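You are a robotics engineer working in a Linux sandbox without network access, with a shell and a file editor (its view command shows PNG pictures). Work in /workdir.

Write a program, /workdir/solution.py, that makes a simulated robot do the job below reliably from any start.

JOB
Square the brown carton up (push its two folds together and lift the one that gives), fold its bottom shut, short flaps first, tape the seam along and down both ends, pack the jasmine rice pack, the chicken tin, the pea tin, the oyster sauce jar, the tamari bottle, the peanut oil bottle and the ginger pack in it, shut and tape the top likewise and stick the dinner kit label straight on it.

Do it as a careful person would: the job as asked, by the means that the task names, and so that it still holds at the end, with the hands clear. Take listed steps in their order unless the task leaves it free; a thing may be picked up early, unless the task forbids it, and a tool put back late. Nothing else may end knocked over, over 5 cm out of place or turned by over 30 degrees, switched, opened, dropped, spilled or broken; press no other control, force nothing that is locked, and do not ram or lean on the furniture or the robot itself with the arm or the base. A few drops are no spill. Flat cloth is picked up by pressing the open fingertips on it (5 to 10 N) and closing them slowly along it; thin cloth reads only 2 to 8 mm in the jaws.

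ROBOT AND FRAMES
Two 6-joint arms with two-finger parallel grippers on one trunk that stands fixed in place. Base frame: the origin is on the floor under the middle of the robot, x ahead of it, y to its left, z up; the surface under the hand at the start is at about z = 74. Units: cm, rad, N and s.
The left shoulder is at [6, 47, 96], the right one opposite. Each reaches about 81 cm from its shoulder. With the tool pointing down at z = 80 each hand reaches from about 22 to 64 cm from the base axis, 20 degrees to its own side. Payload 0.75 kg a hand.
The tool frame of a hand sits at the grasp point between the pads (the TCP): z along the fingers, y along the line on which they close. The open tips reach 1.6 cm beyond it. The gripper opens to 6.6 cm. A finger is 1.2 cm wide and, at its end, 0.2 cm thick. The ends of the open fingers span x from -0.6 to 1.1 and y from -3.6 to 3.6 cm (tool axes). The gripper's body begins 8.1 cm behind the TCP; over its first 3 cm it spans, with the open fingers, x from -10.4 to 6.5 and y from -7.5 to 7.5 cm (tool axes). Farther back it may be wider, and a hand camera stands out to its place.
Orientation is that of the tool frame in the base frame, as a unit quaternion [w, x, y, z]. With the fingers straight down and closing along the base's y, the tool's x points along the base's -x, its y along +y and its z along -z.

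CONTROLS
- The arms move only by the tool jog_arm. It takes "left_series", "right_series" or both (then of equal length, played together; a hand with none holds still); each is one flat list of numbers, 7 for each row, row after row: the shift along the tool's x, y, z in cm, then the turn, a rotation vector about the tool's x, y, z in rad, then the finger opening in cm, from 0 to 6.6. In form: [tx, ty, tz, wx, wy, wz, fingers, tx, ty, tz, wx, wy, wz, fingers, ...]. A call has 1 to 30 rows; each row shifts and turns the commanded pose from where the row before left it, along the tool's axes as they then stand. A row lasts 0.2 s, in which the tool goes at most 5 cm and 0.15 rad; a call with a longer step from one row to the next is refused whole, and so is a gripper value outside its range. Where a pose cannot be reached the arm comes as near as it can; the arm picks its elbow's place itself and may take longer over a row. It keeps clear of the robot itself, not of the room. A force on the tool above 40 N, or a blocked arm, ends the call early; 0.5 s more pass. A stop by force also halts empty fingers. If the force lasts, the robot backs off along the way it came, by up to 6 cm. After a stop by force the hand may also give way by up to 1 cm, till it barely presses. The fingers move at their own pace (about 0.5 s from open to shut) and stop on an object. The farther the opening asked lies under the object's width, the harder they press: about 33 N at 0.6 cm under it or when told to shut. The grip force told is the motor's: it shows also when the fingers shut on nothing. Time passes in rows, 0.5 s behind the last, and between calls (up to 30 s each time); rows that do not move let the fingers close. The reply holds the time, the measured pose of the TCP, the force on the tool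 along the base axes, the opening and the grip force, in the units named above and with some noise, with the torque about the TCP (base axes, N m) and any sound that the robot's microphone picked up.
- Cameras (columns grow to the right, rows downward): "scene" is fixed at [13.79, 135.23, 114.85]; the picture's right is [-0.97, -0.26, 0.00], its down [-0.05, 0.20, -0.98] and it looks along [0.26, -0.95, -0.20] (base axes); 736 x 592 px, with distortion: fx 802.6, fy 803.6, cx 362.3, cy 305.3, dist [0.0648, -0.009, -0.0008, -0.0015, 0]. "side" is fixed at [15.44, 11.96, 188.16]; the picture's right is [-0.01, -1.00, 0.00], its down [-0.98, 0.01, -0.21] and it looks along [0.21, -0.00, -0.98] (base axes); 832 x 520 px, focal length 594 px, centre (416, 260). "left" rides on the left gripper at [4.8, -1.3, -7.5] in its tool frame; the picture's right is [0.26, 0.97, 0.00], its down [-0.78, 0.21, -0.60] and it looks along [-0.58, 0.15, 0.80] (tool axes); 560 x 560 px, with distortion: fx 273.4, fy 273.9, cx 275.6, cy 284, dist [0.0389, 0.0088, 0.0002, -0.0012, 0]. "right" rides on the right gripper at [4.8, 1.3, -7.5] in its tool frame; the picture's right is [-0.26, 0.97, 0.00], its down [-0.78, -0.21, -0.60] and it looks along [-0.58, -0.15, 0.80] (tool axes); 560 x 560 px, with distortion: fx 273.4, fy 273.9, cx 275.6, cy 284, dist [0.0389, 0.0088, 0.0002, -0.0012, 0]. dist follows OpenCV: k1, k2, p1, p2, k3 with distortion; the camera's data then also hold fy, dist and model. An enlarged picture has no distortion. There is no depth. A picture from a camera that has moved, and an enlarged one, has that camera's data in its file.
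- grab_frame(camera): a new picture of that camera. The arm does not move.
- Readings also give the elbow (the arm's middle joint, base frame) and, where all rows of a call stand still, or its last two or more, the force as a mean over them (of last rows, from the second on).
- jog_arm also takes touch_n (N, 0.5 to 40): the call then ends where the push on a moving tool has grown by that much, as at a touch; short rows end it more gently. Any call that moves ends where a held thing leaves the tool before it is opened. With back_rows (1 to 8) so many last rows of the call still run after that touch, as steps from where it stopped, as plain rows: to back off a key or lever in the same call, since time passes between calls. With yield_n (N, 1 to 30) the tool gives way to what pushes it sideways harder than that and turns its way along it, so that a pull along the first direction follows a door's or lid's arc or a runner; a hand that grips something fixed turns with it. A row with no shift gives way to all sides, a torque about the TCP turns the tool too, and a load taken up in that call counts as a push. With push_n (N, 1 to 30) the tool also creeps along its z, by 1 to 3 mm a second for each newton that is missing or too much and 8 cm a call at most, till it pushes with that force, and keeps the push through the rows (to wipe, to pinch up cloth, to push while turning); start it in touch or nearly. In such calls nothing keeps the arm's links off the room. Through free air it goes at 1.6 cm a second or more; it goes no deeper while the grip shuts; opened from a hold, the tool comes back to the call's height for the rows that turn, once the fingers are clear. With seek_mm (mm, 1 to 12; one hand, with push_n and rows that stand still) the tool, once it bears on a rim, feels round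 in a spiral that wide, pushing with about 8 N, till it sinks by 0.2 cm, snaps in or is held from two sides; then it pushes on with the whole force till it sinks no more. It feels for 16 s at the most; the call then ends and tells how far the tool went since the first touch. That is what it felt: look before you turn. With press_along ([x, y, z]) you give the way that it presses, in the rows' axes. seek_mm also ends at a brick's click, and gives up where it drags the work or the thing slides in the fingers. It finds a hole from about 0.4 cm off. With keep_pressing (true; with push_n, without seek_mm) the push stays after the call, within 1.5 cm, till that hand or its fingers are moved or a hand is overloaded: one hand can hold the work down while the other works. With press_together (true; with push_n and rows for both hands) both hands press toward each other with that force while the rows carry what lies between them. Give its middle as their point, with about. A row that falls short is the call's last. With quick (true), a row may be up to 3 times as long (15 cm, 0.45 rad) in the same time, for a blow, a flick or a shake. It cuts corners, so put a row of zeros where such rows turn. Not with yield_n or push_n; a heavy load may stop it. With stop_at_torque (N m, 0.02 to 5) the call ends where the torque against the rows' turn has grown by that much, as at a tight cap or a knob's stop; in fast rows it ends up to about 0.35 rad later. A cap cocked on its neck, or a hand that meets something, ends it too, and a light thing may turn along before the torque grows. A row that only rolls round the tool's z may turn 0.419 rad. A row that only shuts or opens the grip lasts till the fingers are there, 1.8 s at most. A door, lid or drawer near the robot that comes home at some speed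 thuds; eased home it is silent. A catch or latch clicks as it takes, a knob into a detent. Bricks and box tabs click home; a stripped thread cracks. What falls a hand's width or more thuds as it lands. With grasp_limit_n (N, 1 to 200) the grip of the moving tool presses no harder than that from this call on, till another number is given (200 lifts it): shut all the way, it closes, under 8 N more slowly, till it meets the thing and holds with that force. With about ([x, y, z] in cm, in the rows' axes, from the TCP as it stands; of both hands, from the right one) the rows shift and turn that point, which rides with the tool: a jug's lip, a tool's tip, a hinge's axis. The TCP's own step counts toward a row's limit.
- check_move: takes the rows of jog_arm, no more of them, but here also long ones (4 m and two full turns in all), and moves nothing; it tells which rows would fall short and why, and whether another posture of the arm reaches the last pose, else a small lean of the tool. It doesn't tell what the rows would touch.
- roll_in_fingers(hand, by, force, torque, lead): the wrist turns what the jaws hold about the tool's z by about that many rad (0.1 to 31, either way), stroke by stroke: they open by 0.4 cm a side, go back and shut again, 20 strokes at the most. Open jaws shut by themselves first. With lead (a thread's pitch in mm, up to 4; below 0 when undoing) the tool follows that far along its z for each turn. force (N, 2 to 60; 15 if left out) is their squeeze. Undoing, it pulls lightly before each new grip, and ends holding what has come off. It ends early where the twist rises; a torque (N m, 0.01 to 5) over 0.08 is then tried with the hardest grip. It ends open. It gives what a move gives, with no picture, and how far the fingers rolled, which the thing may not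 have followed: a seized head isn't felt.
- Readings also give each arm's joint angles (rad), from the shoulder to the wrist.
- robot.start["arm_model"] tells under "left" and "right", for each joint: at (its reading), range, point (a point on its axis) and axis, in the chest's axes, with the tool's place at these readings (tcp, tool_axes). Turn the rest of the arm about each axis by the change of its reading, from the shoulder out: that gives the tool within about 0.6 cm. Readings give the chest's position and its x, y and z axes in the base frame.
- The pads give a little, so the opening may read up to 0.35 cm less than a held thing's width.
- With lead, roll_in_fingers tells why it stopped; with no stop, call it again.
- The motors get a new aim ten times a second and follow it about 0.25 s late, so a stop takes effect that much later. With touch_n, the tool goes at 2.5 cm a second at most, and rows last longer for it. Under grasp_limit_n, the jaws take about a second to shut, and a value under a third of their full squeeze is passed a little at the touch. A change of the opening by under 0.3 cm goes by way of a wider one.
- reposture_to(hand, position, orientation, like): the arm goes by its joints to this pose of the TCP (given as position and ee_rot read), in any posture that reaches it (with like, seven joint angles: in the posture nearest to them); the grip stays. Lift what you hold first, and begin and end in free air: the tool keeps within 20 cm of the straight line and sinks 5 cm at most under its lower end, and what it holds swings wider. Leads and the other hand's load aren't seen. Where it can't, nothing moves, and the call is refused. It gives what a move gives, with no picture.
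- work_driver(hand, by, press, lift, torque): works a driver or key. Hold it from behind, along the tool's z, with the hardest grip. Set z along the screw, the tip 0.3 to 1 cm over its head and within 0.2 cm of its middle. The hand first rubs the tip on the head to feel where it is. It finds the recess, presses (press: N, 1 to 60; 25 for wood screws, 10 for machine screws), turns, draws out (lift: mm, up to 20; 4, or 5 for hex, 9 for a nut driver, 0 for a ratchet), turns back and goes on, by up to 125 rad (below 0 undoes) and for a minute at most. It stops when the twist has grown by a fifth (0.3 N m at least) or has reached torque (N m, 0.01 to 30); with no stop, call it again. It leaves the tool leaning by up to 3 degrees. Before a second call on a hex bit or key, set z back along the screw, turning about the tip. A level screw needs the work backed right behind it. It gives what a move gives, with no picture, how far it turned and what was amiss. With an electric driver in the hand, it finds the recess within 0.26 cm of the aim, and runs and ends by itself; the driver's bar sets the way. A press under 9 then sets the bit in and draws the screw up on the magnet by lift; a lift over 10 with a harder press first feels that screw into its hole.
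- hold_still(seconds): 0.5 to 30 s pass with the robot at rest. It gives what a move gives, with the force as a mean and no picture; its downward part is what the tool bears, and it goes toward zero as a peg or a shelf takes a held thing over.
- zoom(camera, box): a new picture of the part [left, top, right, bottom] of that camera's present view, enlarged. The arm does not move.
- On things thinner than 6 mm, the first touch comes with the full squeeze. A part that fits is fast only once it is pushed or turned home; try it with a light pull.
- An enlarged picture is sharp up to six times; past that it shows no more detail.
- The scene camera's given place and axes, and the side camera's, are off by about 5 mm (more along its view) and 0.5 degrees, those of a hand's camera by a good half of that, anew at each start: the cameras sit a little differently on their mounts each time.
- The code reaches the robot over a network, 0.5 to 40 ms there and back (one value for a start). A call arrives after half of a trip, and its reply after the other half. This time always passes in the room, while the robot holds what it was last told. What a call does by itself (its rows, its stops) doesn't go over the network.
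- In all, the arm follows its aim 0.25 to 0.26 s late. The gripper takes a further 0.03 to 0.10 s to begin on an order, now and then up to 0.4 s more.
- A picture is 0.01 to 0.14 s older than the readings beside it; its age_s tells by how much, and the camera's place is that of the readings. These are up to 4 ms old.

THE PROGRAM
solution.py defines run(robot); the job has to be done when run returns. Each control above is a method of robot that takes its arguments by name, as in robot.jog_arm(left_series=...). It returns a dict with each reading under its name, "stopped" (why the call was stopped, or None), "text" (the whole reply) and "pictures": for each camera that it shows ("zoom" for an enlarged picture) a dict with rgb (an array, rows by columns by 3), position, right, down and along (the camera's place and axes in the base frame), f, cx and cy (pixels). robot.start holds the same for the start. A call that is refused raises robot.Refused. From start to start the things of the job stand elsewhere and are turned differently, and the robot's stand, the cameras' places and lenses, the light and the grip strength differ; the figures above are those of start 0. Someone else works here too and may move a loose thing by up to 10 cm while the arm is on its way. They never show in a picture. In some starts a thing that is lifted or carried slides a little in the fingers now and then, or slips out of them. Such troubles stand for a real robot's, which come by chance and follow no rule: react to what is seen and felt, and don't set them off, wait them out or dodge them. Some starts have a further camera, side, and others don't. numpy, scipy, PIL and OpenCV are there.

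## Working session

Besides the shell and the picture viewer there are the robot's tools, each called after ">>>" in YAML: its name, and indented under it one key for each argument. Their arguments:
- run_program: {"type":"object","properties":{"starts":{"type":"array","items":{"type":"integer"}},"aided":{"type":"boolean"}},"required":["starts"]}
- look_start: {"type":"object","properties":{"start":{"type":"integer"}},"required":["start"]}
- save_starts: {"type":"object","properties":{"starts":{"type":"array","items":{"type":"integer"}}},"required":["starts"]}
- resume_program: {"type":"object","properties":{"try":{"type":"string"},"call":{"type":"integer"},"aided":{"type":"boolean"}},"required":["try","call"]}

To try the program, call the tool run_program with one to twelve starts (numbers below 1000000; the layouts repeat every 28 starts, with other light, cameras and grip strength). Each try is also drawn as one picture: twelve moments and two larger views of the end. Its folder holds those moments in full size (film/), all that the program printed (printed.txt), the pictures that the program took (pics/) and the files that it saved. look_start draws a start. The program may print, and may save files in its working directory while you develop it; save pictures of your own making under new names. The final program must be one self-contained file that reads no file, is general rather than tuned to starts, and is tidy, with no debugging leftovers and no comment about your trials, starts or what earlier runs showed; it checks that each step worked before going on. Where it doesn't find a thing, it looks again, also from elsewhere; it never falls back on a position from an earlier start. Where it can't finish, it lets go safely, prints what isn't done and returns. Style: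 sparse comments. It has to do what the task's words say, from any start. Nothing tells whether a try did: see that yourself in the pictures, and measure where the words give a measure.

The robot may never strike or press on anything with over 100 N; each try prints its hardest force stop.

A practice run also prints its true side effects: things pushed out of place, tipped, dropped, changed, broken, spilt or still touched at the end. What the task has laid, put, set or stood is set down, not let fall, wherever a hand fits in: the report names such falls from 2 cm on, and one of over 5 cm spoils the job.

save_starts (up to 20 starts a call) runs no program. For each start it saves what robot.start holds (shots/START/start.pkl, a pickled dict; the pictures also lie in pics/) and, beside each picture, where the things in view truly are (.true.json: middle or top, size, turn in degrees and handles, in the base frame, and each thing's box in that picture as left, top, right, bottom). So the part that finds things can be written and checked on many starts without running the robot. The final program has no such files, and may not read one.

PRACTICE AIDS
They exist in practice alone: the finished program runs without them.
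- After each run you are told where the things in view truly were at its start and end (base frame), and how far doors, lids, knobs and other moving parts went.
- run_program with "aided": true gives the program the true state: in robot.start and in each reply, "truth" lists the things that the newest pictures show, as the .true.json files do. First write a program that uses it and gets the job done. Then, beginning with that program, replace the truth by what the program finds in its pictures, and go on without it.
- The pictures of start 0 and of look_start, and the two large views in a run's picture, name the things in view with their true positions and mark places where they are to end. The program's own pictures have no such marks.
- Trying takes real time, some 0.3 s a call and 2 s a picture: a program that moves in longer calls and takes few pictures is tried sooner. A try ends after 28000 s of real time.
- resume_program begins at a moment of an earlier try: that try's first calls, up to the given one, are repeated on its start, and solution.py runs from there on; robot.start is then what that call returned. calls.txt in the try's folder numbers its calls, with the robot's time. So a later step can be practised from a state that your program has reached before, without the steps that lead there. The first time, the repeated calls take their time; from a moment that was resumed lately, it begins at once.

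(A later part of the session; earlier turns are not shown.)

View /workdir/v/a.jpg

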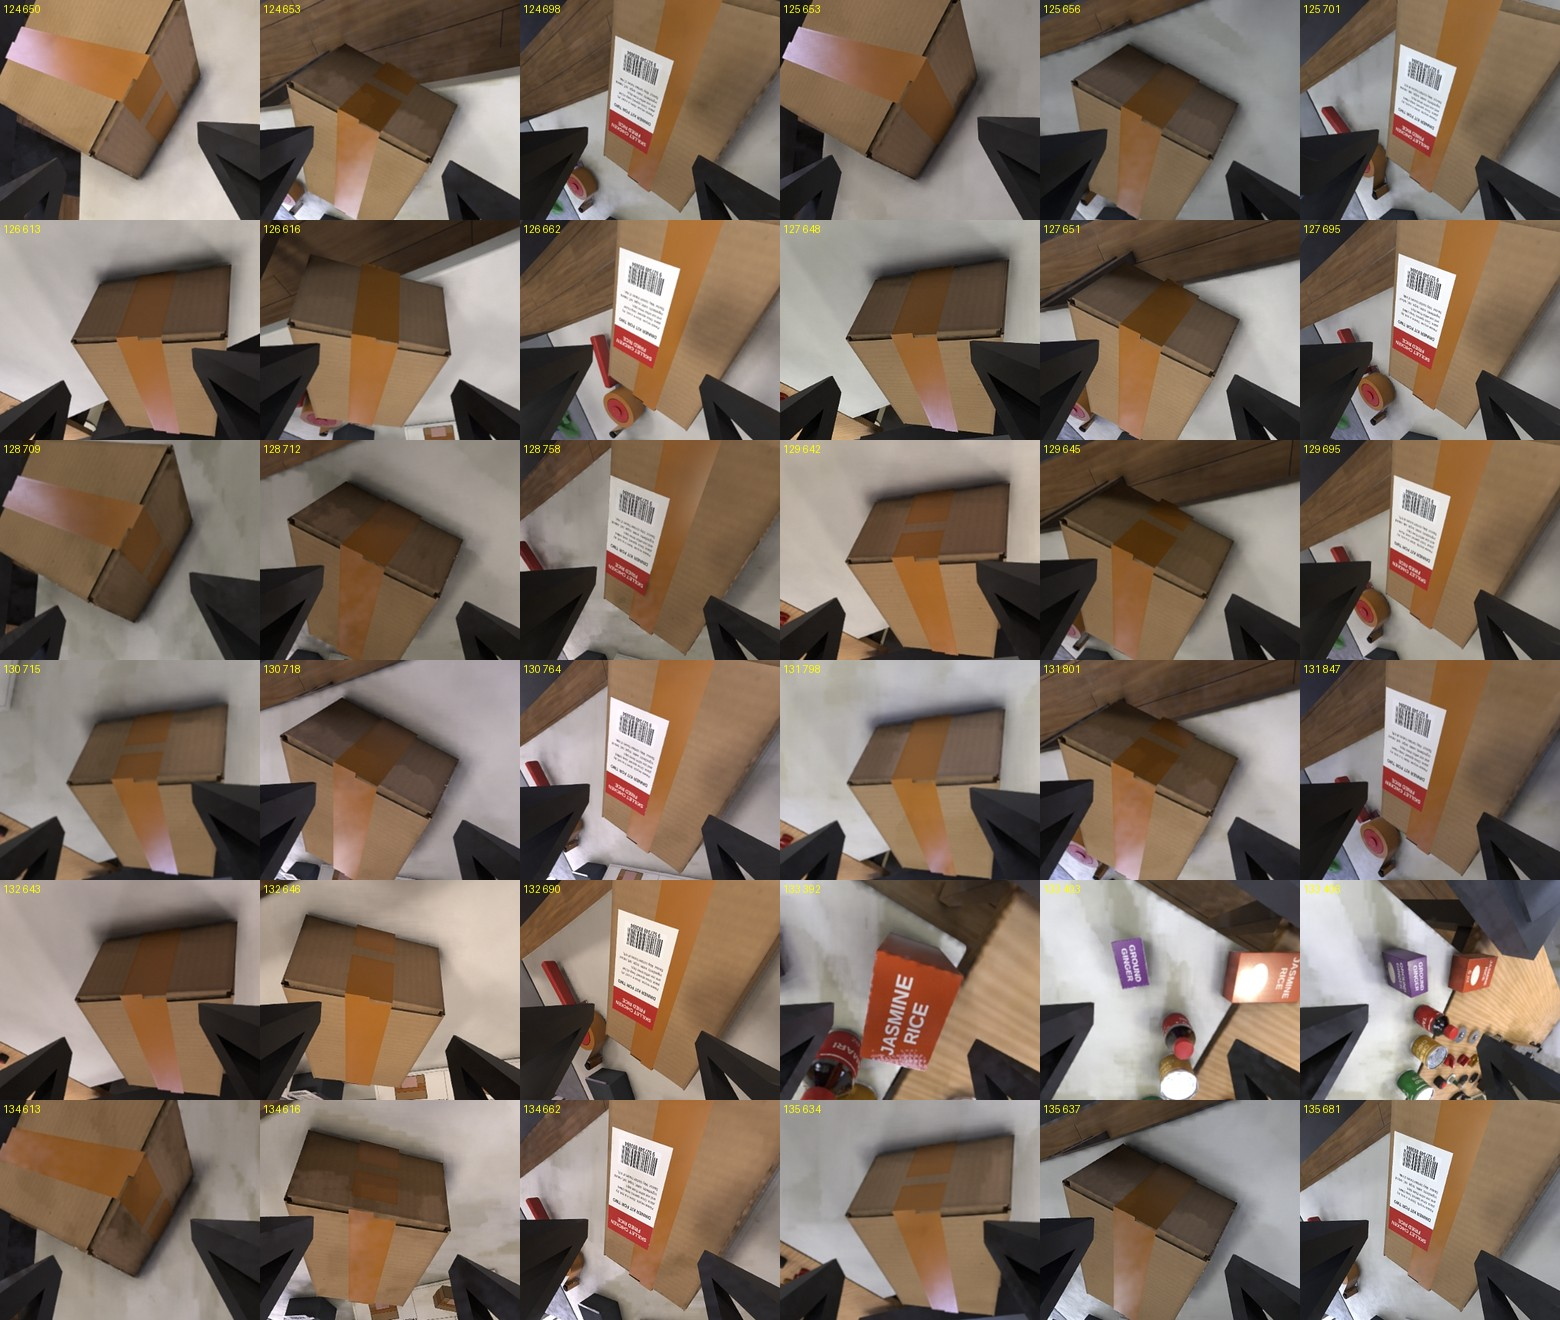

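View /workdir/runs/089_start133/film.png

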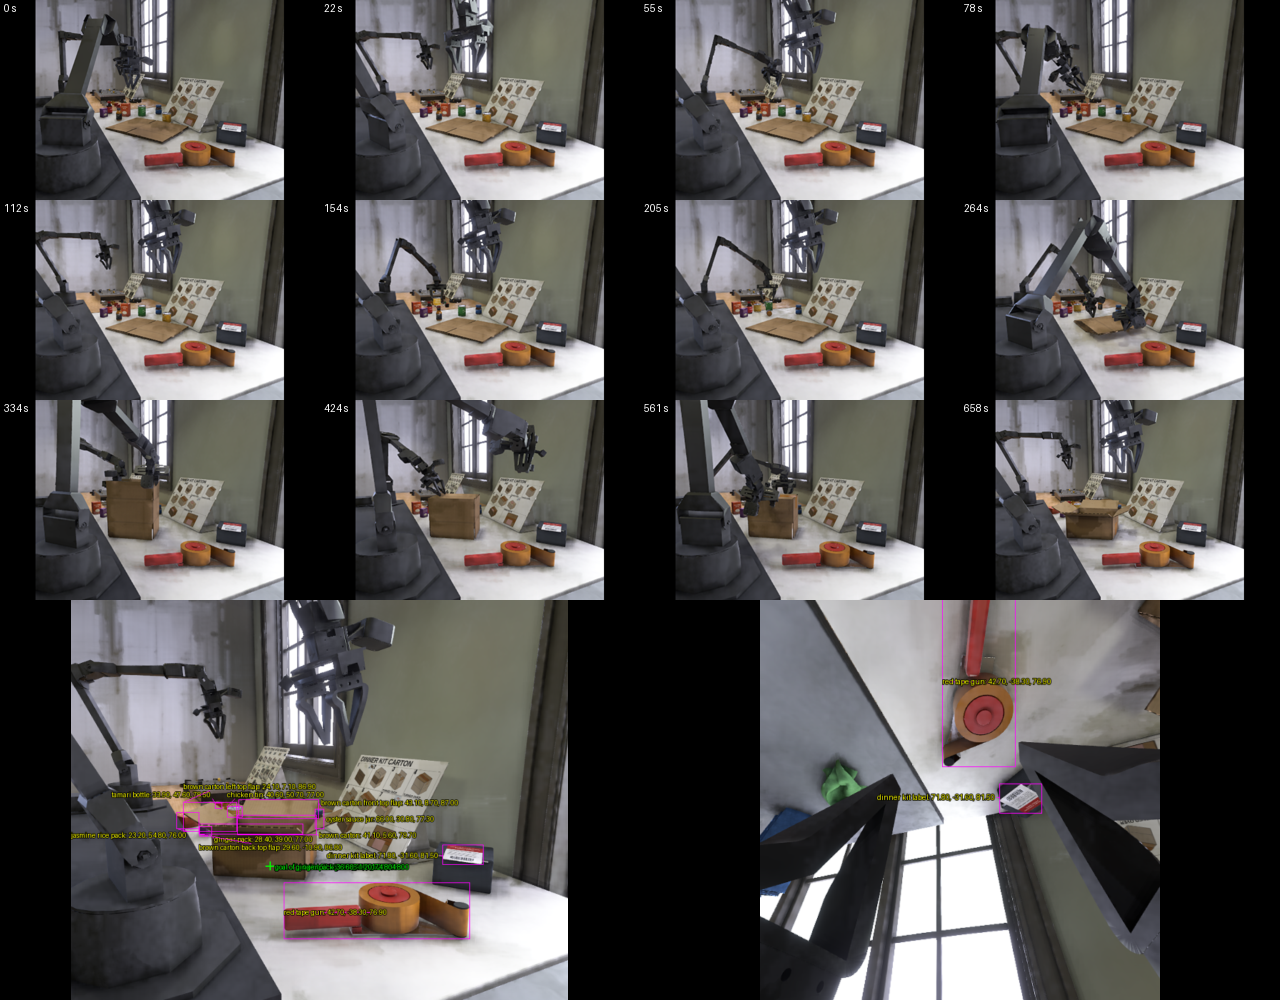

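```bash
cd /workdir && cat src/b_shapes.py | sed -n 1,150p; cat dev/vt.py; cat dev/dry2.py
```

```text
# ---- Shapes ----

class Part:
    """A box between two corners in a frame, or the upright cylinder in that box."""

    def __init__(self, frame, low, high, colour=None, curved=False):
        low, high = vec(*low), vec(*high)
        self.frame = frame @ pose((low + high) / 2)
        self.half = np.abs(high - low) / 2
        self.colour, self.curved = colour, curved

    def moved(self, T):
        return Part(T @ self.frame, -self.half, self.half, self.colour, self.curved)

    def edges(self, eye, step):
        """Points along the edges and outlines, and their directions, scaled to the half sizes."""
        def along(axis):
            count = int(round(2 * self.half[axis] / step))
            return np.outer((np.arange(count) + 0.5) / max(count, 1) * 2 - 1, np.eye(3)[axis])

        if self.curved:
            a = np.linspace(0, 360, int(max(10, 6 * self.half[0] / step)), endpoint=False)
            ring = np.column_stack([cos(a), sin(a), 0 * a])
            toward = apply(inv(self.frame), eye)
            grazing = np.degrees(np.arccos(self.half[0] / max(self.half[0], norm(toward[:2]))))
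            lines = [(ring + s * Z, np.cross(Z, ring)) for s in (-1, 1)]
            lines += [(along(2) + heading(bearing(toward) + s * grazing), Z) for s in (-1, 1)]
        else:
            lines = [(along(k) + np.roll((0, s, t), k), np.eye(3)[k]) for k in range(3) for s in (-1, 1) for t in (-1, 1)]
        return np.vstack([p for p, _ in lines]), np.vstack([np.broadcast_to(d, p.shape) for p, d in lines])

    def depths(self, eye, rays):
        """How far along each ray it meets the part."""
        o, d = apply(inv(self.frame), eye) / self.half, rays @ self.frame[:3, :3] / self.half + 1e-9
        near, far = (-np.sign(d) - o) / d, (np.sign(d) - o) / d
        if self.curved:
            a, b, c = ((u * v)[..., :2].sum(-1) for u, v in ((d, d), (d, o), (o, o)))
            square = b * b - a * (c - 1)
            root = np.sign(square) * np.sqrt(np.abs(square))
            near[:, 0], far[:, 0] = (-b - root) / a, (-b + root) / a
        near, far = near.max(1), far.min(1)
        return np.where((near < far) & (near > 0), near, np.inf)


def drum(frame, radius, bottom, top, colour):
    return Part(frame, (-radius, -radius, bottom), (radius, radius, top), colour, True)


def cast(parts, eye, rays):
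    """The index of the part that each ray meets first (-1 for none), and how far along."""
    depths = np.array([np.full(len(rays), 1e6)] + [part.depths(eye, rays) for part in parts])
    return depths.argmin(0) - 1, depths.min(0)


def clearances(these, those):
    """Lower bounds of the distances from a set of parts to each of some others."""
    least = np.full(len(those), 6.0)
    if not these or not those:
        return least
    A, a = np.array([p.frame for p in these]), np.array([p.half for p in these])
    B, b = np.array([p.frame for p in those]), np.array([p.half for p in those])
    i, j = np.nonzero(norm(A[:, None, :3, 3] - B[:, :3, 3]) - norm(a)[:, None] - norm(b) < 6)
    if not len(i):
        return least
    u, v = A[i, :3, :3].swapaxes(1, 2), B[j, :3, :3].swapaxes(1, 2)
    between = (A[i, :3, 3] - B[j, :3, 3])[:, None]
    mixed = np.cross(u[:, :, None], v[:, None]).reshape(-1, 9, 3)
    axes = unit(np.concatenate([u, v, mixed, between, between * (1, 1, 0)], 1) + 1e-6)
    gaps = np.abs((axes * between).sum(-1))
    for own, half, curved in ((u, a[i], [these[k].curved for k in i]), (v, b[j], [those[k].curved for k in j])):
        spans = np.abs(axes @ own.swapaxes(1, 2)) * half[:, None]
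        gaps -= spans[..., 2] + np.where(np.array(curved)[:, None], norm(spans[..., :2]), spans[..., :2].sum(-1))
    np.minimum.at(least, j, gaps.max(1))
    return least


def clearance(these, those):
    return clearances(these, those).min(initial=6)


def hand_parts(T, gap):
    slices = ((-0.6, 1, 0.6, 1.6, 0), (-1.2, 1.5, 1.4, 0, -2), (-2, 2.1, 2.2, -2, -4), (-2.8, 2.8, 2.5, -4, -7.7))
    fingers = [Part(T, (back, s * gap / 2, top), (front, s * (gap / 2 + thick), bottom))
               for s in (-1, 1) for back, front, thick, top, bottom in slices]
    return fingers + [Part(T, (-3.6, -7.5, -7.7), (3, 7.5, -10.6)), Part(T, (3, -3.5, -7.6), (7.5, 3.5, -12)),
                      Part(T, (-10.9, -2.5, -10.6), (3.5, 2.5, -14.6)), drum(T, 4, -23, -10.6, None)]


def arm_parts(side, q, gap):
    T, points, axes = chain(side, q)
    links = [drum(pose(points[k], aim(points[k + 1] - points[k], axes[1])), 4, start, 33, None) for k, start in ((1, 16), (2, -4))]
    return hand_parts(T, gap) + links


def block(low, high):
    return Part(np.eye(4), low, high)


FURNITURE = [block((-30, -70, 60), (18.7, 70, 84)), block((20, -120, 60), (120, 120, TABLE))]
FURNITURE += [drum(pose(SHOULDER[side]), 8, -14, 4, None) for side in SIDES]
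OUTSKIRTS = [block((65, -120, TABLE), (120, 120, 110))] + [block((15, 58 * s, TABLE), (65, 120 * s, 88)) for s in (-1, 1)]
UNSEEN = block((20, -70, TABLE), (90, 70, 86))

FAR, LEFT, NEAR, RIGHT = range(4)
BOARD = 0.32


class Carton:
    """The frame lies in the middle of the walls, x along the long ones, z toward the upper flaps."""
    name = 'carton'

    def __init__(self, frame, corner=90.0, upper=(0, 0, 0, 0), lower=0.0):
        self.frame, self.corner, self.upper, self.lower = frame, corner, vec(*upper), lower

    @staticmethod
    def lying(x, y, yaw, corner=2.0):
        middle = pose((0, -8 * cos(corner), BOARD + 8 * sin(corner)), np.column_stack([Y, -Z, -X]))
        return Carton(spot(x, y, TABLE, yaw) @ middle, corner)

    def become(self, other):
        vars(self).update(vars(other))

    @property
    def top(self):
        return self.frame @ shift(0, 0, 5.6)

    @property
    def yaw(self):
        return bearing(self.frame[:3, 0])

    @property
    def bed(self):
        """The spot on the table under the lowest wall while the carton lies."""
        return spot(*self.wall(LEFT)[:2, 3], TABLE, self.yaw - 90)

    def wall(self, k):
        """The middle of a wall, x pointing out."""
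        short = spot(11, 0, 0, self.corner - 90)
        long = spot(8 * cos(self.corner), 8 * sin(self.corner), 0, 90)
        return self.frame @ turn(Z, 180 * (k // 2)) @ (long if k % 2 else short) @ shift(BOARD / 2, 0, 0)

    def flap(self, k, angle, end=1):
        """The middle of a flap's crease, z along the flap when it is folded in by the angle."""
        return self.wall(k) @ turn(X, 90 - 90 * end) @ shift(0, 0, 5.6 if k % 2 else 5.25) @ turn(Y, -angle)

    def parts(self):
        parts, t = [], BOARD / 2
        for k in range(4):
            w, h = (11, 5.6) if k % 2 else (8, 5.25)
            parts.append(Part(self.wall(k), (-t, -w, -h), (t, w, h), 'brown'))
"""offline vision test helpers"""
import sys,pickle,time,os; sys.path[:0]=['/workdir','/workdir/dev']
import build; open('/workdir/dev/prog.py','w').write(build.source())
from prog import *
np.set_printoptions(precision=2,suppress=True,linewidth=200)
class A:
    gap=6.6
    def __init__(s,side): s.side=side; s.errors=np.zeros(18)
    def offset(s,q,e): return np.radians(e[:6]+e[6:12]*weight_torques(s.side,q))
def survey(s,errors=None):
    D,T=pickle.load(open(f'/workdir/data/survey{s}.pkl','rb')); arms={k:A(k) for k in SIDES}; P=[]
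    if errors is not None: arms['left'].errors,arms['right'].errors=errors[:18],errors[18:36]
    for k,d,q in D:
        arms[k].reading=q[k]; o=SIDES[k=='left']; P.append(Picture(d,arms[k],arm_parts(o,q[o],6.6)))
    return P,T
def draw(p,parts,im=None,col=(0,255,0)):
    im=p.rgb.copy() if im is None else im
    for u in Outline(p,parts,2).pixels: im[tuple(np.clip(np.rint(u[::-1]).astype(int),0,559))]=col
    return im
def crop(p,im,at,size,out=240):
    u=p.project(np.array(at)); r=max(10,p.focal[0]*size/norm(at-p.place[:3,3])); M=np.array([[out/2/r,0,out/2-u[0]*out/2/r],[0,out/2/r,out/2-u[1]*out/2/r]])
    return cv2.warpAffine(im,M,(out,out),flags=cv2.INTER_LINEAR)
def sheet(ims,cols,f='/workdir/v/a.jpg'):
    ims=ims+[ims[0]*0]*(-len(ims)%cols); cv2.imwrite(f,np.vstack([np.hstack(ims[i:i+cols]) for i in range(0,len(ims),cols)])[...,::-1],[1,92])
STARTS=(1,9,14,15,16,20,21,25)
def tpose(T,n): t=T[n]; return spot(*t['centre'][:2],74,t['yaw']+90*('label' in n))
import prog,glob
class U(pickle.Unpickler):
    def persistent_load(s,n): return getattr(prog,n,None)
def _pset(p,d): vars(p).update(d,rgb=np.ascontiguousarray(cv2.imdecode(d['rgb'],1)[...,::-1]),clear=cv2.imdecode(d['clear'],0))
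Picture.__setstate__=_pset
def load(f): return U(open(f if f[0]=='/' else f'/workdir/runs/{f}.pk','rb')).load()
def pics(run,word=''): return [p for p in map(load,sorted(glob.glob(f'/workdir/runs/{run}/p[0-9]*.pk'))) if word in p.where]
def small(im,n=330): return cv2.resize(im,(n,n),interpolation=cv2.INTER_AREA)
"""kinematic dry run of the whole job with perception stubbed: python3 dev/dry2.py [-v] starts"""
from vt import *
import prog,layouts,traceback
from mock import Mock
V='-v' in sys.argv; N=next((int(a[2:]) for a in sys.argv if a[:2]=='-n'),99); tiles=[]

def plot(c,k,F0):
    z=3.4; im=np.full((230,400,3),255,np.uint8); px=lambda p:np.int32(np.stack([210-z*np.array(p)[...,1],230-z*(np.array(p)[...,0]-14)],-1))
    def poly(p): return cv2.convexHull(px(apply(p.frame,p.half*([(cos(a),sin(a),s) for a in range(0,360,30) for s in(-1,1)] if p.curved else list(itertools.product((-1,1),repeat=3))))))
    for p in F0[1]:
        if clearance([p],[block((0,-99,70),(99,99,83))])<0: cv2.fillConvexPoly(im,poly(p),(235,225,210))
    cv2.polylines(im,[px([[c.front,-60],[c.front,c.edge],[90,c.edge]])],False,(0,0,0))
    for p in F0[2]: cv2.polylines(im,[poly(p)],True,(160,90,0))
    for i,(t,F) in enumerate(zip(c.things,F0[0])):
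        for p in t.parts(): cv2.polylines(im,[poly(p)],True,(0,130,0))
        cv2.line(im,px(F[:2,3]),px(t.frame[:2,3]),(255,0,0)); cv2.putText(im,str(i),px(F[:2,3])+(-4,4),0,.4,(0,0,255))
    cv2.putText(im,str(k),(370,20),0,.6,(0,0,0)); im[-1]=im[:,-1]=0; tiles.append(im); sheet(tiles,min(4,len(tiles)))

def fake_survey(c):
    T=layouts.load(c.robot.k); t=T['brown carton']; c.carton=Carton.lying(*t['centre'][:2],t['yaw']+90)
    for a in c.arms: a.park()
    for a in c.arms*('-s' in sys.argv): c.overview(a); c.tour(a,apply(c.carton.bed,(0,-8,0)))
    for th in c.groceries: th.frame=tpose(T,th.name) if th.name in T else spot(60,30,74,0)
    c.feeder.frame=tpose(T,'dinner kit label'); x,y=c.feeder.frame[:2,3]; c.gun.frame=spot(x-22,y-3,74,0); c.unseen=[]
    c.edge=max(y+84,max(th.frame[1,3] for th in c.groceries)+4); c.front=min(31.5,max(21.5,x-43))
    f=f'/workdir/data/lay{c.robot.k}.pkl'
    if os.path.exists(f):
        d=pickle.load(open(f,'rb')); c.edge,c.front=d['edge'],d['front']
        for th in c.things: th.frame=d[th.name]
prog.survey=fake_survey
class P:
    def __init__(s,a): s.place=a.at@MOUNT[a.side]; s.rgb=0; V and 'tape_gaps' in str(traceback.extract_stack()) and print('eye',apply(inv(a.hands.carton.top),s.place[:3,3]))
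    hsv=project=lambda s,x:x
    pick=lambda s,i,x:x
def pic(c,a,*k): c.wait(.5); c.robot.pics+=1; return P(a)
Cell.picture=pic
Cell.sight=lambda c,t,a:(pic(c,a),0)[1]
prog.fit=lambda P,b,g,*a:(vec(*g),len(g)!=4,100)
Arm.clasp=lambda a,w:(a.fingers(w),True)[1]
_r=Arm.reach
def reach(a,*way):
    r=a.entry(way)[0]
    if r<.07:
        print('room %.2f'%r,[x[1:3] for x in traceback.extract_stack()[1:-1]],a.side,np.round(a.entry(way)[1],2).tolist())
        for T in way[::3]*bool(r<=0): print('   %.1f'%stretch(a.side,T),postures(a.side,T)[:1])
    _r(a,*way)
Arm.reach=reach
exec(open('/workdir/dev/stubs.py').read())
_row=Arm.row; TQ=[0,0]
def row(a,q,rem):
    t=weight_torques(a.side,q)[1]+a.weight*(1.5 if a.weight<1.5 else 1)*(apply(chain(a.side,q)[0],a.load[0].frame[:3,3] if a.load else Z)-SHOULDER[a.side])@heading(np.degrees(q[0]))/100
    if t>TQ[0]: TQ[:]=t,(a.side[0],[x.lineno for x in traceback.extract_stack()[1:4]])
    return _row(a,q,rem)
Arm.row=row
for k in map(int,[a for a in sys.argv[1:] if a[0]!='-']):
    m=Mock(k); m.k=k; c=Cell(m); o=f'{k}:'; t0=time.time(); W={}
    def watch():
        L,R=(arm_parts(s,m.q[s],m.g[s]) for s in SIDES); loose=[p for t in c.things if all(t is not a.held and (t.frame is None or norm(t.frame[:2,3]-m.T[a.side][:2,3])>(5 if t in c.groceries else 12)) for a in c.arms) for p in t.parts()]
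        for n,g in(('hh',clearance(L,R)),('plat',clearance(L+R,FURNITURE[:1])),('thing',clearance(L+R,loose))): W[n]=min(W.get(n,(9,0)),(g,[x.lineno for x in traceback.extract_stack()[1:3]]))
    if V: m.watch=watch
    for n,f in list(steps(c))[:N]:
        t=m.t; W.clear(); TQ[0]=0
        if n=='make room': choose_sites(c); F0=[t.frame for t in c.things],workroom(c),c.carton.parts()
        try: f(c)
        except Trouble as e: o+=f' FAIL {n}: {e} '+str([(x.name,x.lineno) for x in traceback.extract_tb(e.__traceback__)[1:-1]]); break
        o+=f'[{n} tq {TQ[0]:.1f} {TQ[1]}]'*bool(TQ[0]>11.95)+f' {m.t-t:.0f}'+''.join(f'[{n} {a} {b:.1f} {l}]' for a,(b,l) in W.items() if b<(0 if a=='thing' else .7))
    plot(c,k,F0); print(o,f'| {m.t:.0f}s {m.n} calls {m.pics} pics cpu {time.time()-t0:.0f}',flush=True)
```

```bash
cd /workdir && cat src/d_vision.py; sed -n '/^def postures/,$p' src/a_kin.py; python3 mont.py v/b.jpg 8 0.35 $(ls runs/089_start131/pics/*.png | grep -v "000_" | sort | head -22) runs/089_start133/pics/403_left.png runs/089_start133/pics/406_left.png; cat runs/089_start133/pics/403_left.json
```

```text
# ---- Pictures ----

MOUNT = {'left': pose((4.8, -1.3, -7.5), aim(vec(-0.577, 0.153, 0.802), vec(0.257, 0.966, 0))),
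         'right': pose((4.8, 1.3, -7.5), aim(vec(-0.577, -0.153, 0.802), vec(-0.257, 0.966, 0)))}

# Ranges of hue, saturation and brightness, the last relative to the table's.
ANY = (-360, 360)
COLOURS = {'brown': ((22, 39), (0.25, 0.62), (0.25, 2.5)), 'amber': ((22, 34), (0.48, 1), (0.3, 2.5)),
           'yellow': ((36, 48), (0.45, 1), (0.3, 2.5)), 'rust': ((8, 18), (0.42, 1), (0.3, 2.5)),
           'red': ((-14, 7), (0.35, 1), (0.3, 2.5)), 'green': ((90, 150), (0.25, 1), (0.2, 2.5)),
           'blue': ((205, 232), (0.38, 1), (0.3, 2.5)), 'purple': ((260, 305), (0.25, 1), (0.25, 2.5)),
           'black': (ANY, (0, 0.35), (0.01, 0.38)), 'sauce': (ANY, (0, 0.7), (0.01, 0.42)),
           'metal': (ANY, (0, 0.22), (0.35, 9)), 'white': (ANY, (0, 0.18), (0.7, 9)),
           'tape': ((-10, 38), (0.22, 1), (0.05, 2.5))}
PLAIN = {'', 'metal', 'white'}


def nudge(six):
    return pose(six[:3], rot(np.radians(six[3:])))


def match(hsv, colour):
    """How well each pixel fits a colour, from 0 to 1."""
    (h0, h1), (s0, s1), (v0, v1) = COLOURS[colour]
    h, s, v = np.moveaxis(hsv, -1, 0)
    hue = ((h1 - h0) / 2 - np.abs(wrap(h - (h0 + h1) / 2, 360))) / 4
    light = np.minimum(np.log((v + 1e-3) / v0), np.log(v1 / (v + 1e-3))) / 0.4
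    return np.clip(1 + np.minimum(np.minimum(hue, light), np.minimum(s - s0, s1 - s) / 0.1), 0, 1)


class Picture:
    def __init__(self, data, arm, hiding=()):
        self.rgb = np.ascontiguousarray(data['rgb'])
        self.focal, self.centre = vec(data['f'], data.get('fy') or data['f']), vec(data['cx'], data['cy'])
        self.dist = np.zeros(5) if data.get('dist') is None else vec(*data['dist'])
        self.arm, self.reading, self.hiding = arm, arm.reading, list(hiding)
        self.place = self.placed(arm.errors)
        self.clear = self.beside_fingers(arm.gap)
        pixels = self.rgb[::6, ::6][self.clear[::6, ::6] > 0].astype(np.float32) + 1
        plain = pixels[pixels.min(1) / pixels.max(1) >= min(0.78, np.quantile(pixels.min(1) / pixels.max(1), 0.9))]
        order = np.argsort(plain.sum(1))
        self.white = plain[order[len(order) // 2:len(order) * 9 // 10]].mean(0)

    def placed(self, errors):
        return chain(self.arm.side, self.reading + self.arm.offset(self.reading, errors))[0] @ MOUNT[self.arm.side] @ nudge(errors[12:])

    def beside_fingers(self, gap):
        clear = np.zeros(self.rgb.shape[:2], np.uint8)
        clear[2:-2, 2:-2] = 1
        finger = [(x, gap / 2 + y, z) for xs, thick, z in (((-0.5, 1), 0.3, 1.7), ((-2.2, 2.2), 2.5, -3.9), ((-2.8, 2.8), 2.5, -7))
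                  for x in xs for y in (0, thick)]
        for s in (-1, 1):
            outline = self.project(np.array(finger) * (1, s, 1), MOUNT[self.arm.side])
            cv2.fillConvexPoly(clear, cv2.convexHull(outline.astype(np.int32)), 0)
            cv2.polylines(clear, [cv2.convexHull(outline.astype(np.int32))], True, 0, int(self.focal[0] / 12))
        return clear

    def project(self, points, place=None):
        c = apply(inv(self.place if place is None else place), points)
        depth = np.maximum(c[..., 2], 1e-3)
        x, y = np.clip(c[..., 0] / depth, -9, 9), np.clip(c[..., 1] / depth, -9, 9)
        k1, k2, p1, p2, _ = self.dist
        r = np.minimum(x * x + y * y, 2.5)
        gain = 1 + k1 * r + k2 * r * r
        bent = [x * gain + 2 * p1 * x * y + p2 * (r + 2 * x * x), y * gain + p1 * (r + 2 * y * y) + 2 * p2 * x * y]
        return np.stack(bent, -1) * self.focal + self.centre

    def rays(self, pixels):
        K = np.array([[self.focal[0], 0, self.centre[0]], [0, self.focal[1], self.centre[1]], [0, 0, 1]])
        flat = cv2.undistortPoints(np.array(pixels, float).reshape(-1, 1, 2), K, self.dist)[:, 0]
        return unit(np.column_stack([flat, np.ones(len(flat))]) @ self.place[:3, :3].T)

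    def pick(self, image, pixels):
        u, v = np.moveaxis(np.clip(np.rint(pixels).astype(int), 0, np.array(image.shape[1::-1]) - 1), -1, 0)
        return image[v, u]

    def hsv(self, colours):
        colours = np.asarray(colours, np.float32) / self.white
        return cv2.cvtColor(colours.reshape(-1, 1, 3), cv2.COLOR_RGB2HSV).reshape(colours.shape)

    def shows(self, colour):
        return match(self.hsv(cv2.blur(self.rgb, (2, 2))[::2, ::2]), colour)

    def sees(self, points, parts=()):
        """Which points lie in the picture with nothing in front of them."""
        eye = self.place[:3, 3]
        depth = cast(self.hiding + list(parts), eye, unit(points - eye))[1]
        return (self.pick(self.clear, self.project(points)) > 0) & (depth > norm(points - eye) - 0.2)


class Outline:
    """The visible edges of some parts in a picture, and how edge-like the picture is across each."""

    def __init__(self, picture, parts, reach):
        self.picture = picture
        eye = picture.place[:3, 3]
        edges = [part.edges(eye, 1.5 if part.colour == 'brown' else 0.7) for part in parts]
        self.owner = np.concatenate([np.full(len(points), k) for k, (points, _) in enumerate(edges)])
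        self.local, ahead = (np.vstack(a) for a in zip(*edges))
        points = self.points(parts)
        pixels = picture.project(points)
        along = unit(picture.project(self.points(parts, 0.01 * ahead)) - pixels)
        normal = along[:, ::-1] * (1, -1)
        behind = [cast(parts, eye, picture.rays(pixels + s * normal)) for s in (-2.5, 2.5)]
        flip = behind[0][1] > behind[1][1]
        normal[flip] *= -1
        colours = np.array([part.colour for part in parts] + [''])
        inner, outer = (colours[np.where(flip, behind[1 - k][0], behind[k][0])] for k in (0, 1))
        crease = (inner == outer) & (np.abs(behind[0][1] - behind[1][1]) < 2)
        keep = picture.sees(points + 0.15 * unit(eye - points), parts) & (inner != '') & ~crease
        self.owner, self.local, self.pixels, self.normal = self.owner[keep], self.local[keep], pixels[keep], normal[keep]
        self.steps = np.arange(-reach - 3, reach + 3.1, 0.5)
        self.peaks = self.edginess(along[keep], inner[keep], (inner != outer)[keep]) if keep.any() else np.zeros((0, len(self.steps)))

    def points(self, parts, offset=0):
        frames, halves = np.array([p.frame for p in parts])[self.owner], np.array([p.half for p in parts])[self.owner]
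        return np.einsum('nij,nj->ni', frames[:, :3, :3], (self.local + offset) * halves) + frames[:, :3, 3]

    def moved(self, parts, place=None):
        return ((self.picture.project(self.points(parts), place) - self.pixels) * self.normal).sum(1)

    def edginess(self, along, inner, distinct):
        picture = self.picture
        grid = self.pixels[:, None] + self.steps[:, None] * self.normal[:, None]
        rgb = np.mean([cv2.remap(picture.rgb, (grid + t * along[:, None]).astype(np.float32), None, cv2.INTER_LINEAR)
                       for t in (-1.5, 0, 1.5)], 0)
        rgb = cv2.GaussianBlur(rgb, (7, 1), 1.4)
        before, after = np.roll(rgb, 5, 1), np.roll(rgb, -5, 1)
        slope = (np.roll(rgb, -2, 1) - np.roll(rgb, 2, 1)) / picture.white
        strength = norm(slope - 0.6 * slope.mean(-1, keepdims=True))
        peaks = (strength > np.roll(strength, 1, 1)) & (strength >= np.roll(strength, -1, 1))
        peaks = peaks * np.tanh(strength / (0.01 + 0.04 * ((before + after) / picture.white).mean(-1))) ** 2
        for colour in set(inner):
            rows = inner == colour
            peaks[rows] *= match(picture.hsv(before[rows]), colour)
            peaks[rows] *= 1 - 0.7 * distinct[rows, None] * match(picture.hsv(after[rows]), colour)
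        peaks[:, :5] = peaks[:, -5:] = 0
        return peaks * picture.pick(picture.clear, grid)


def fit(pictures, build, guess, spread, blurs=(8, 3, 1.2), placing=None):
    """Adjusts the values that build a shape until its edges lie on those in the pictures.

    Returns the values, the share of edge points that found an edge, and how many there were.
    """
    guess, spread = vec(*guess), vec(*spread)
    scaled = np.zeros(len(guess))
    for blur, finer in zip(blurs, blurs[1:] + blurs[-1:]):
        values = guess + scaled * spread
        if placing:
            for picture in pictures:
                picture.place = placing(picture, values)
        outlines = [Outline(picture, build(values), round(2.5 * blur)) for picture in pictures]
        peaks, steps = np.vstack([o.peaks for o in outlines]), outlines[0].steps
        slopes = []
        for other in values + 0.01 * np.diag(spread):
            parts = build(other)
            slopes.append(np.concatenate([o.moved(parts, placing and placing(o.picture, other)) for o in outlines]))
        J, change = 100 * np.array(slopes).T, np.zeros(len(guess))
        for width in np.geomspace(blur, finer, 10):
            pull = peaks * np.exp(-0.5 * ((steps - (J @ change)[:, None]) / width) ** 2)
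            total = pull.sum(1)
            weighted = J.T * total / (total + 0.3) / (2 * width) ** 2
            change = np.linalg.solve(weighted @ J + np.eye(len(guess)), weighted @ (pull @ steps / (total + 1e-9)) - scaled)
        scaled += change
    return guess + scaled * spread, np.minimum(2 * total, 1).sum() / (len(total) + 5), len(total)


def likeness(pictures, parts, frames, count=150):
    """For each frame, how far the parts' colours fill their outline there and not its surroundings."""
    rng = np.random.default_rng(0)
    share = np.array([np.sort(part.half + 0.5)[1:].prod() for part in parts])
    chosen = [parts[k] for k in rng.choice(len(parts), count, p=share / share.sum())]
    cloud = np.array([apply(part.frame, rng.uniform(-1, 1, 3) * (1.2 * part.half + 0.8)) for part in chosen])
    frames = np.array(frames)
    points = (cloud @ frames[:, :3, :3].swapaxes(1, 2) + frames[:, None, :3, 3]).reshape(-1, 3)
    colours = np.array([part.colour for part in parts] + [''])
    sums = np.zeros((4, len(points)))
    for picture in pictures:
        pixels = picture.project(points)
        seen = np.flatnonzero(picture.pick(picture.clear, pixels))
        if len(seen):
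            eyes = np.einsum('fi,fij->fj', picture.place[:3, 3] - frames[:, :3, 3], frames[:, :3, :3])[seen // count]
            expected = colours[cast(parts, eyes, unit(cloud[seen % count] - eyes))[0]]
            hsv = picture.hsv(picture.pick(picture.rgb, pixels[seen]))
            fits = {colour: match(hsv, colour) for colour in set(colours) - PLAIN}
            sums[:, seen] += [sum(fits[c] * (expected == c) for c in fits), sum(expected == c for c in fits),
                              np.max(list(fits.values()), 0) * (expected == ''), expected == '']
    good, inside, stray, outside = sums.reshape(4, -1, count).sum(2)
    return good / (inside + count / 10) - (stray + count / 30) / (outside + count / 10) * 0.7


def table_grid(step):
    return np.array([(x, y, TABLE) for x in np.arange(18, 84, step) for y in np.arange(-78, 66, step)])


def colour_map(pictures, points, colours, width=1):
    """The share of pixels in any of the colours around each point, as a mean over the pictures."""
    total, count = 0, 0.2
    for picture in pictures:
        pixels = picture.project(points)
        seen = picture.pick(picture.clear, pixels)
        size = max(1, round(width * picture.focal[0] / 80))
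        image = cv2.blur(np.max([picture.shows(colour) for colour in colours], 0), (size, size))
        total, count = total + seen * picture.pick(image, pixels / 2), count + seen
    return total / count


def best_views(pictures, point, count=5):
    """The nearest pictures that show a point and what lies around it."""
    around = point + 3 * np.vstack([np.eye(3), -np.eye(3)])
    rated = [(p.sees(around).mean() ** 2 / norm(p.place[:3, 3] - point), p) for p in pictures]
    return [p for _, p in sorted(rated, key=lambda r: -r[0])[:count]]


def refine(pictures, shape, frame, blurs=(6, 2.5, 1.2)):
    """Fits a shape that lies on the table near a frame; returns its frame and how well it fits."""
    def moved(v):
        return spot(*frame[:3, 3] + v[:3], v[3]) @ pose(0, frame[:3, :3])

    values, support, _ = fit(pictures, lambda v: shape(moved(v)), np.zeros(4), (1.5, 1.5, 0.5, 15), blurs)
    return moved(values * (1, 1, 0, 1)), support


def search(pictures, shape, yaws, allowed=lambda points: True):
    """Looks for a shape all over the table; returns its best frame and how well it fits."""
    def frames_at(cells, between=(0,)):
        return [spot(*cell, yaw + more) @ pose(-foot) for cell in cells for yaw in yaws for more in between]

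    def rated(frame):
        views = best_views(pictures, apply(frame, main.frame[:3, 3]))
        fitted, support = refine(views, shape, frame)
        return fitted, support * likeness(views, parts, [fitted], 400)[0]

    def whole(frames):
        return 1 + np.mean([likeness(pictures, [part], frames) for part in parts if part.colour not in PLAIN], 0)

    parts = shape(np.eye(4))
    main = max(parts, key=lambda part: part.half.prod())
    size, foot = main.half[:2].min(), main.frame[:3, 3] * (1, 1, 0)
    grid = table_grid(max(1, size / 4))
    marks = {p.colour: p.frame[2, 3] for p in parts if p.colour not in PLAIN | {'sauce'} and apart(p.frame, main.frame)[0] < 9}
    hint = np.prod([colour_map(pictures, grid + z * Z, [c], 2.5 * size) + 0.05 for c, z in marks.items()], 0) * allowed(grid)
    frames = frames_at(grid[np.argsort(-hint)[:min(300, 1200 // len(yaws))]])
    scores = likeness(pictures, parts, frames, 80)
    results = []
    while len(results) < 3:
        frame = frames[scores.argmax()]
        results.append(rated(frame))
        scores[[d < 3 and a < 0.4 for d, a in (apart(frame, other) for other in frames)]] = -9
    best = max(results, key=lambda r: r[1])
    turned = frames_at([apply(best[0], foot)], (0, -5, 5))
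    return max(best, rated(turned[whole(turned).argmax()]), key=lambda r: r[1] * whole(r[:1])[0])
def postures(side, T):
    """Both wrist postures for a tool pose; none when it is out of reach."""
    w = T[:3, 3] - T[:3, 2] * HAND - SHOULDER[side]
    d = norm(w)
    if not 12 < d < UPPER + FORE - 0.3:
        return []
    bend = np.arccos((d * d - UPPER ** 2 - FORE ** 2) / (2 * UPPER * FORE))
    q0 = np.arctan2(w[1], w[0])
    q1 = np.arccos(w[2] / d) - np.arctan2(FORE * np.sin(bend), UPPER + FORE * np.cos(bend)) - KINK
    q2 = bend + KINK
    W = (rot(Z * q0) @ rot(Y * (q1 + q2))).T @ T[:3, :3]
    q3, q4, q5 = np.arctan2(W[1, 2], W[0, 2]), np.arccos(np.clip(W[2, 2], -1, 1)), np.arctan2(W[2, 1], -W[2, 0])
    return [vec(q0, q1, q2, q3, q4, q5), vec(q0, q1, q2, wrap(q3 + np.pi), -q4, wrap(q5 + np.pi))]


def weight_torques(side, q):
    T, points, axes = chain(side, q)
    masses = ((0.8, 0.35 * points[1] + 0.65 * points[2], 2), (0.75, 0.4 * points[2] + 0.6 * points[3], 3),
              (1.0, points[3] + 9 * T[:3, 2], 6))
    torque = np.zeros(6)
    for mass, centre, n in masses:
        arm = centre - points[:n]
        torque[:n] += 0.0981 * mass * (arm[:, 0] * axes[:n, 1] - arm[:, 1] * axes[:n, 0])
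    return torque


def ease(q):
    return min((q - LOW).min(), (HIGH - q).min())
{"position": [25.71, 39.76, 104.71], "right": [-0.3518, 0.9319, 0.0884], "down": [0.8234, 0.2632, 0.5028], "along": [0.4454, 0.2496, -0.8598], "f": 273.4, "cx": 275.6, "cy": 284.0, "fy": 273.9, "dist": [0.0389, 0.0088, 0.0002, -0.0012, 0], "model": "radial", "age_s": 0.05}
```

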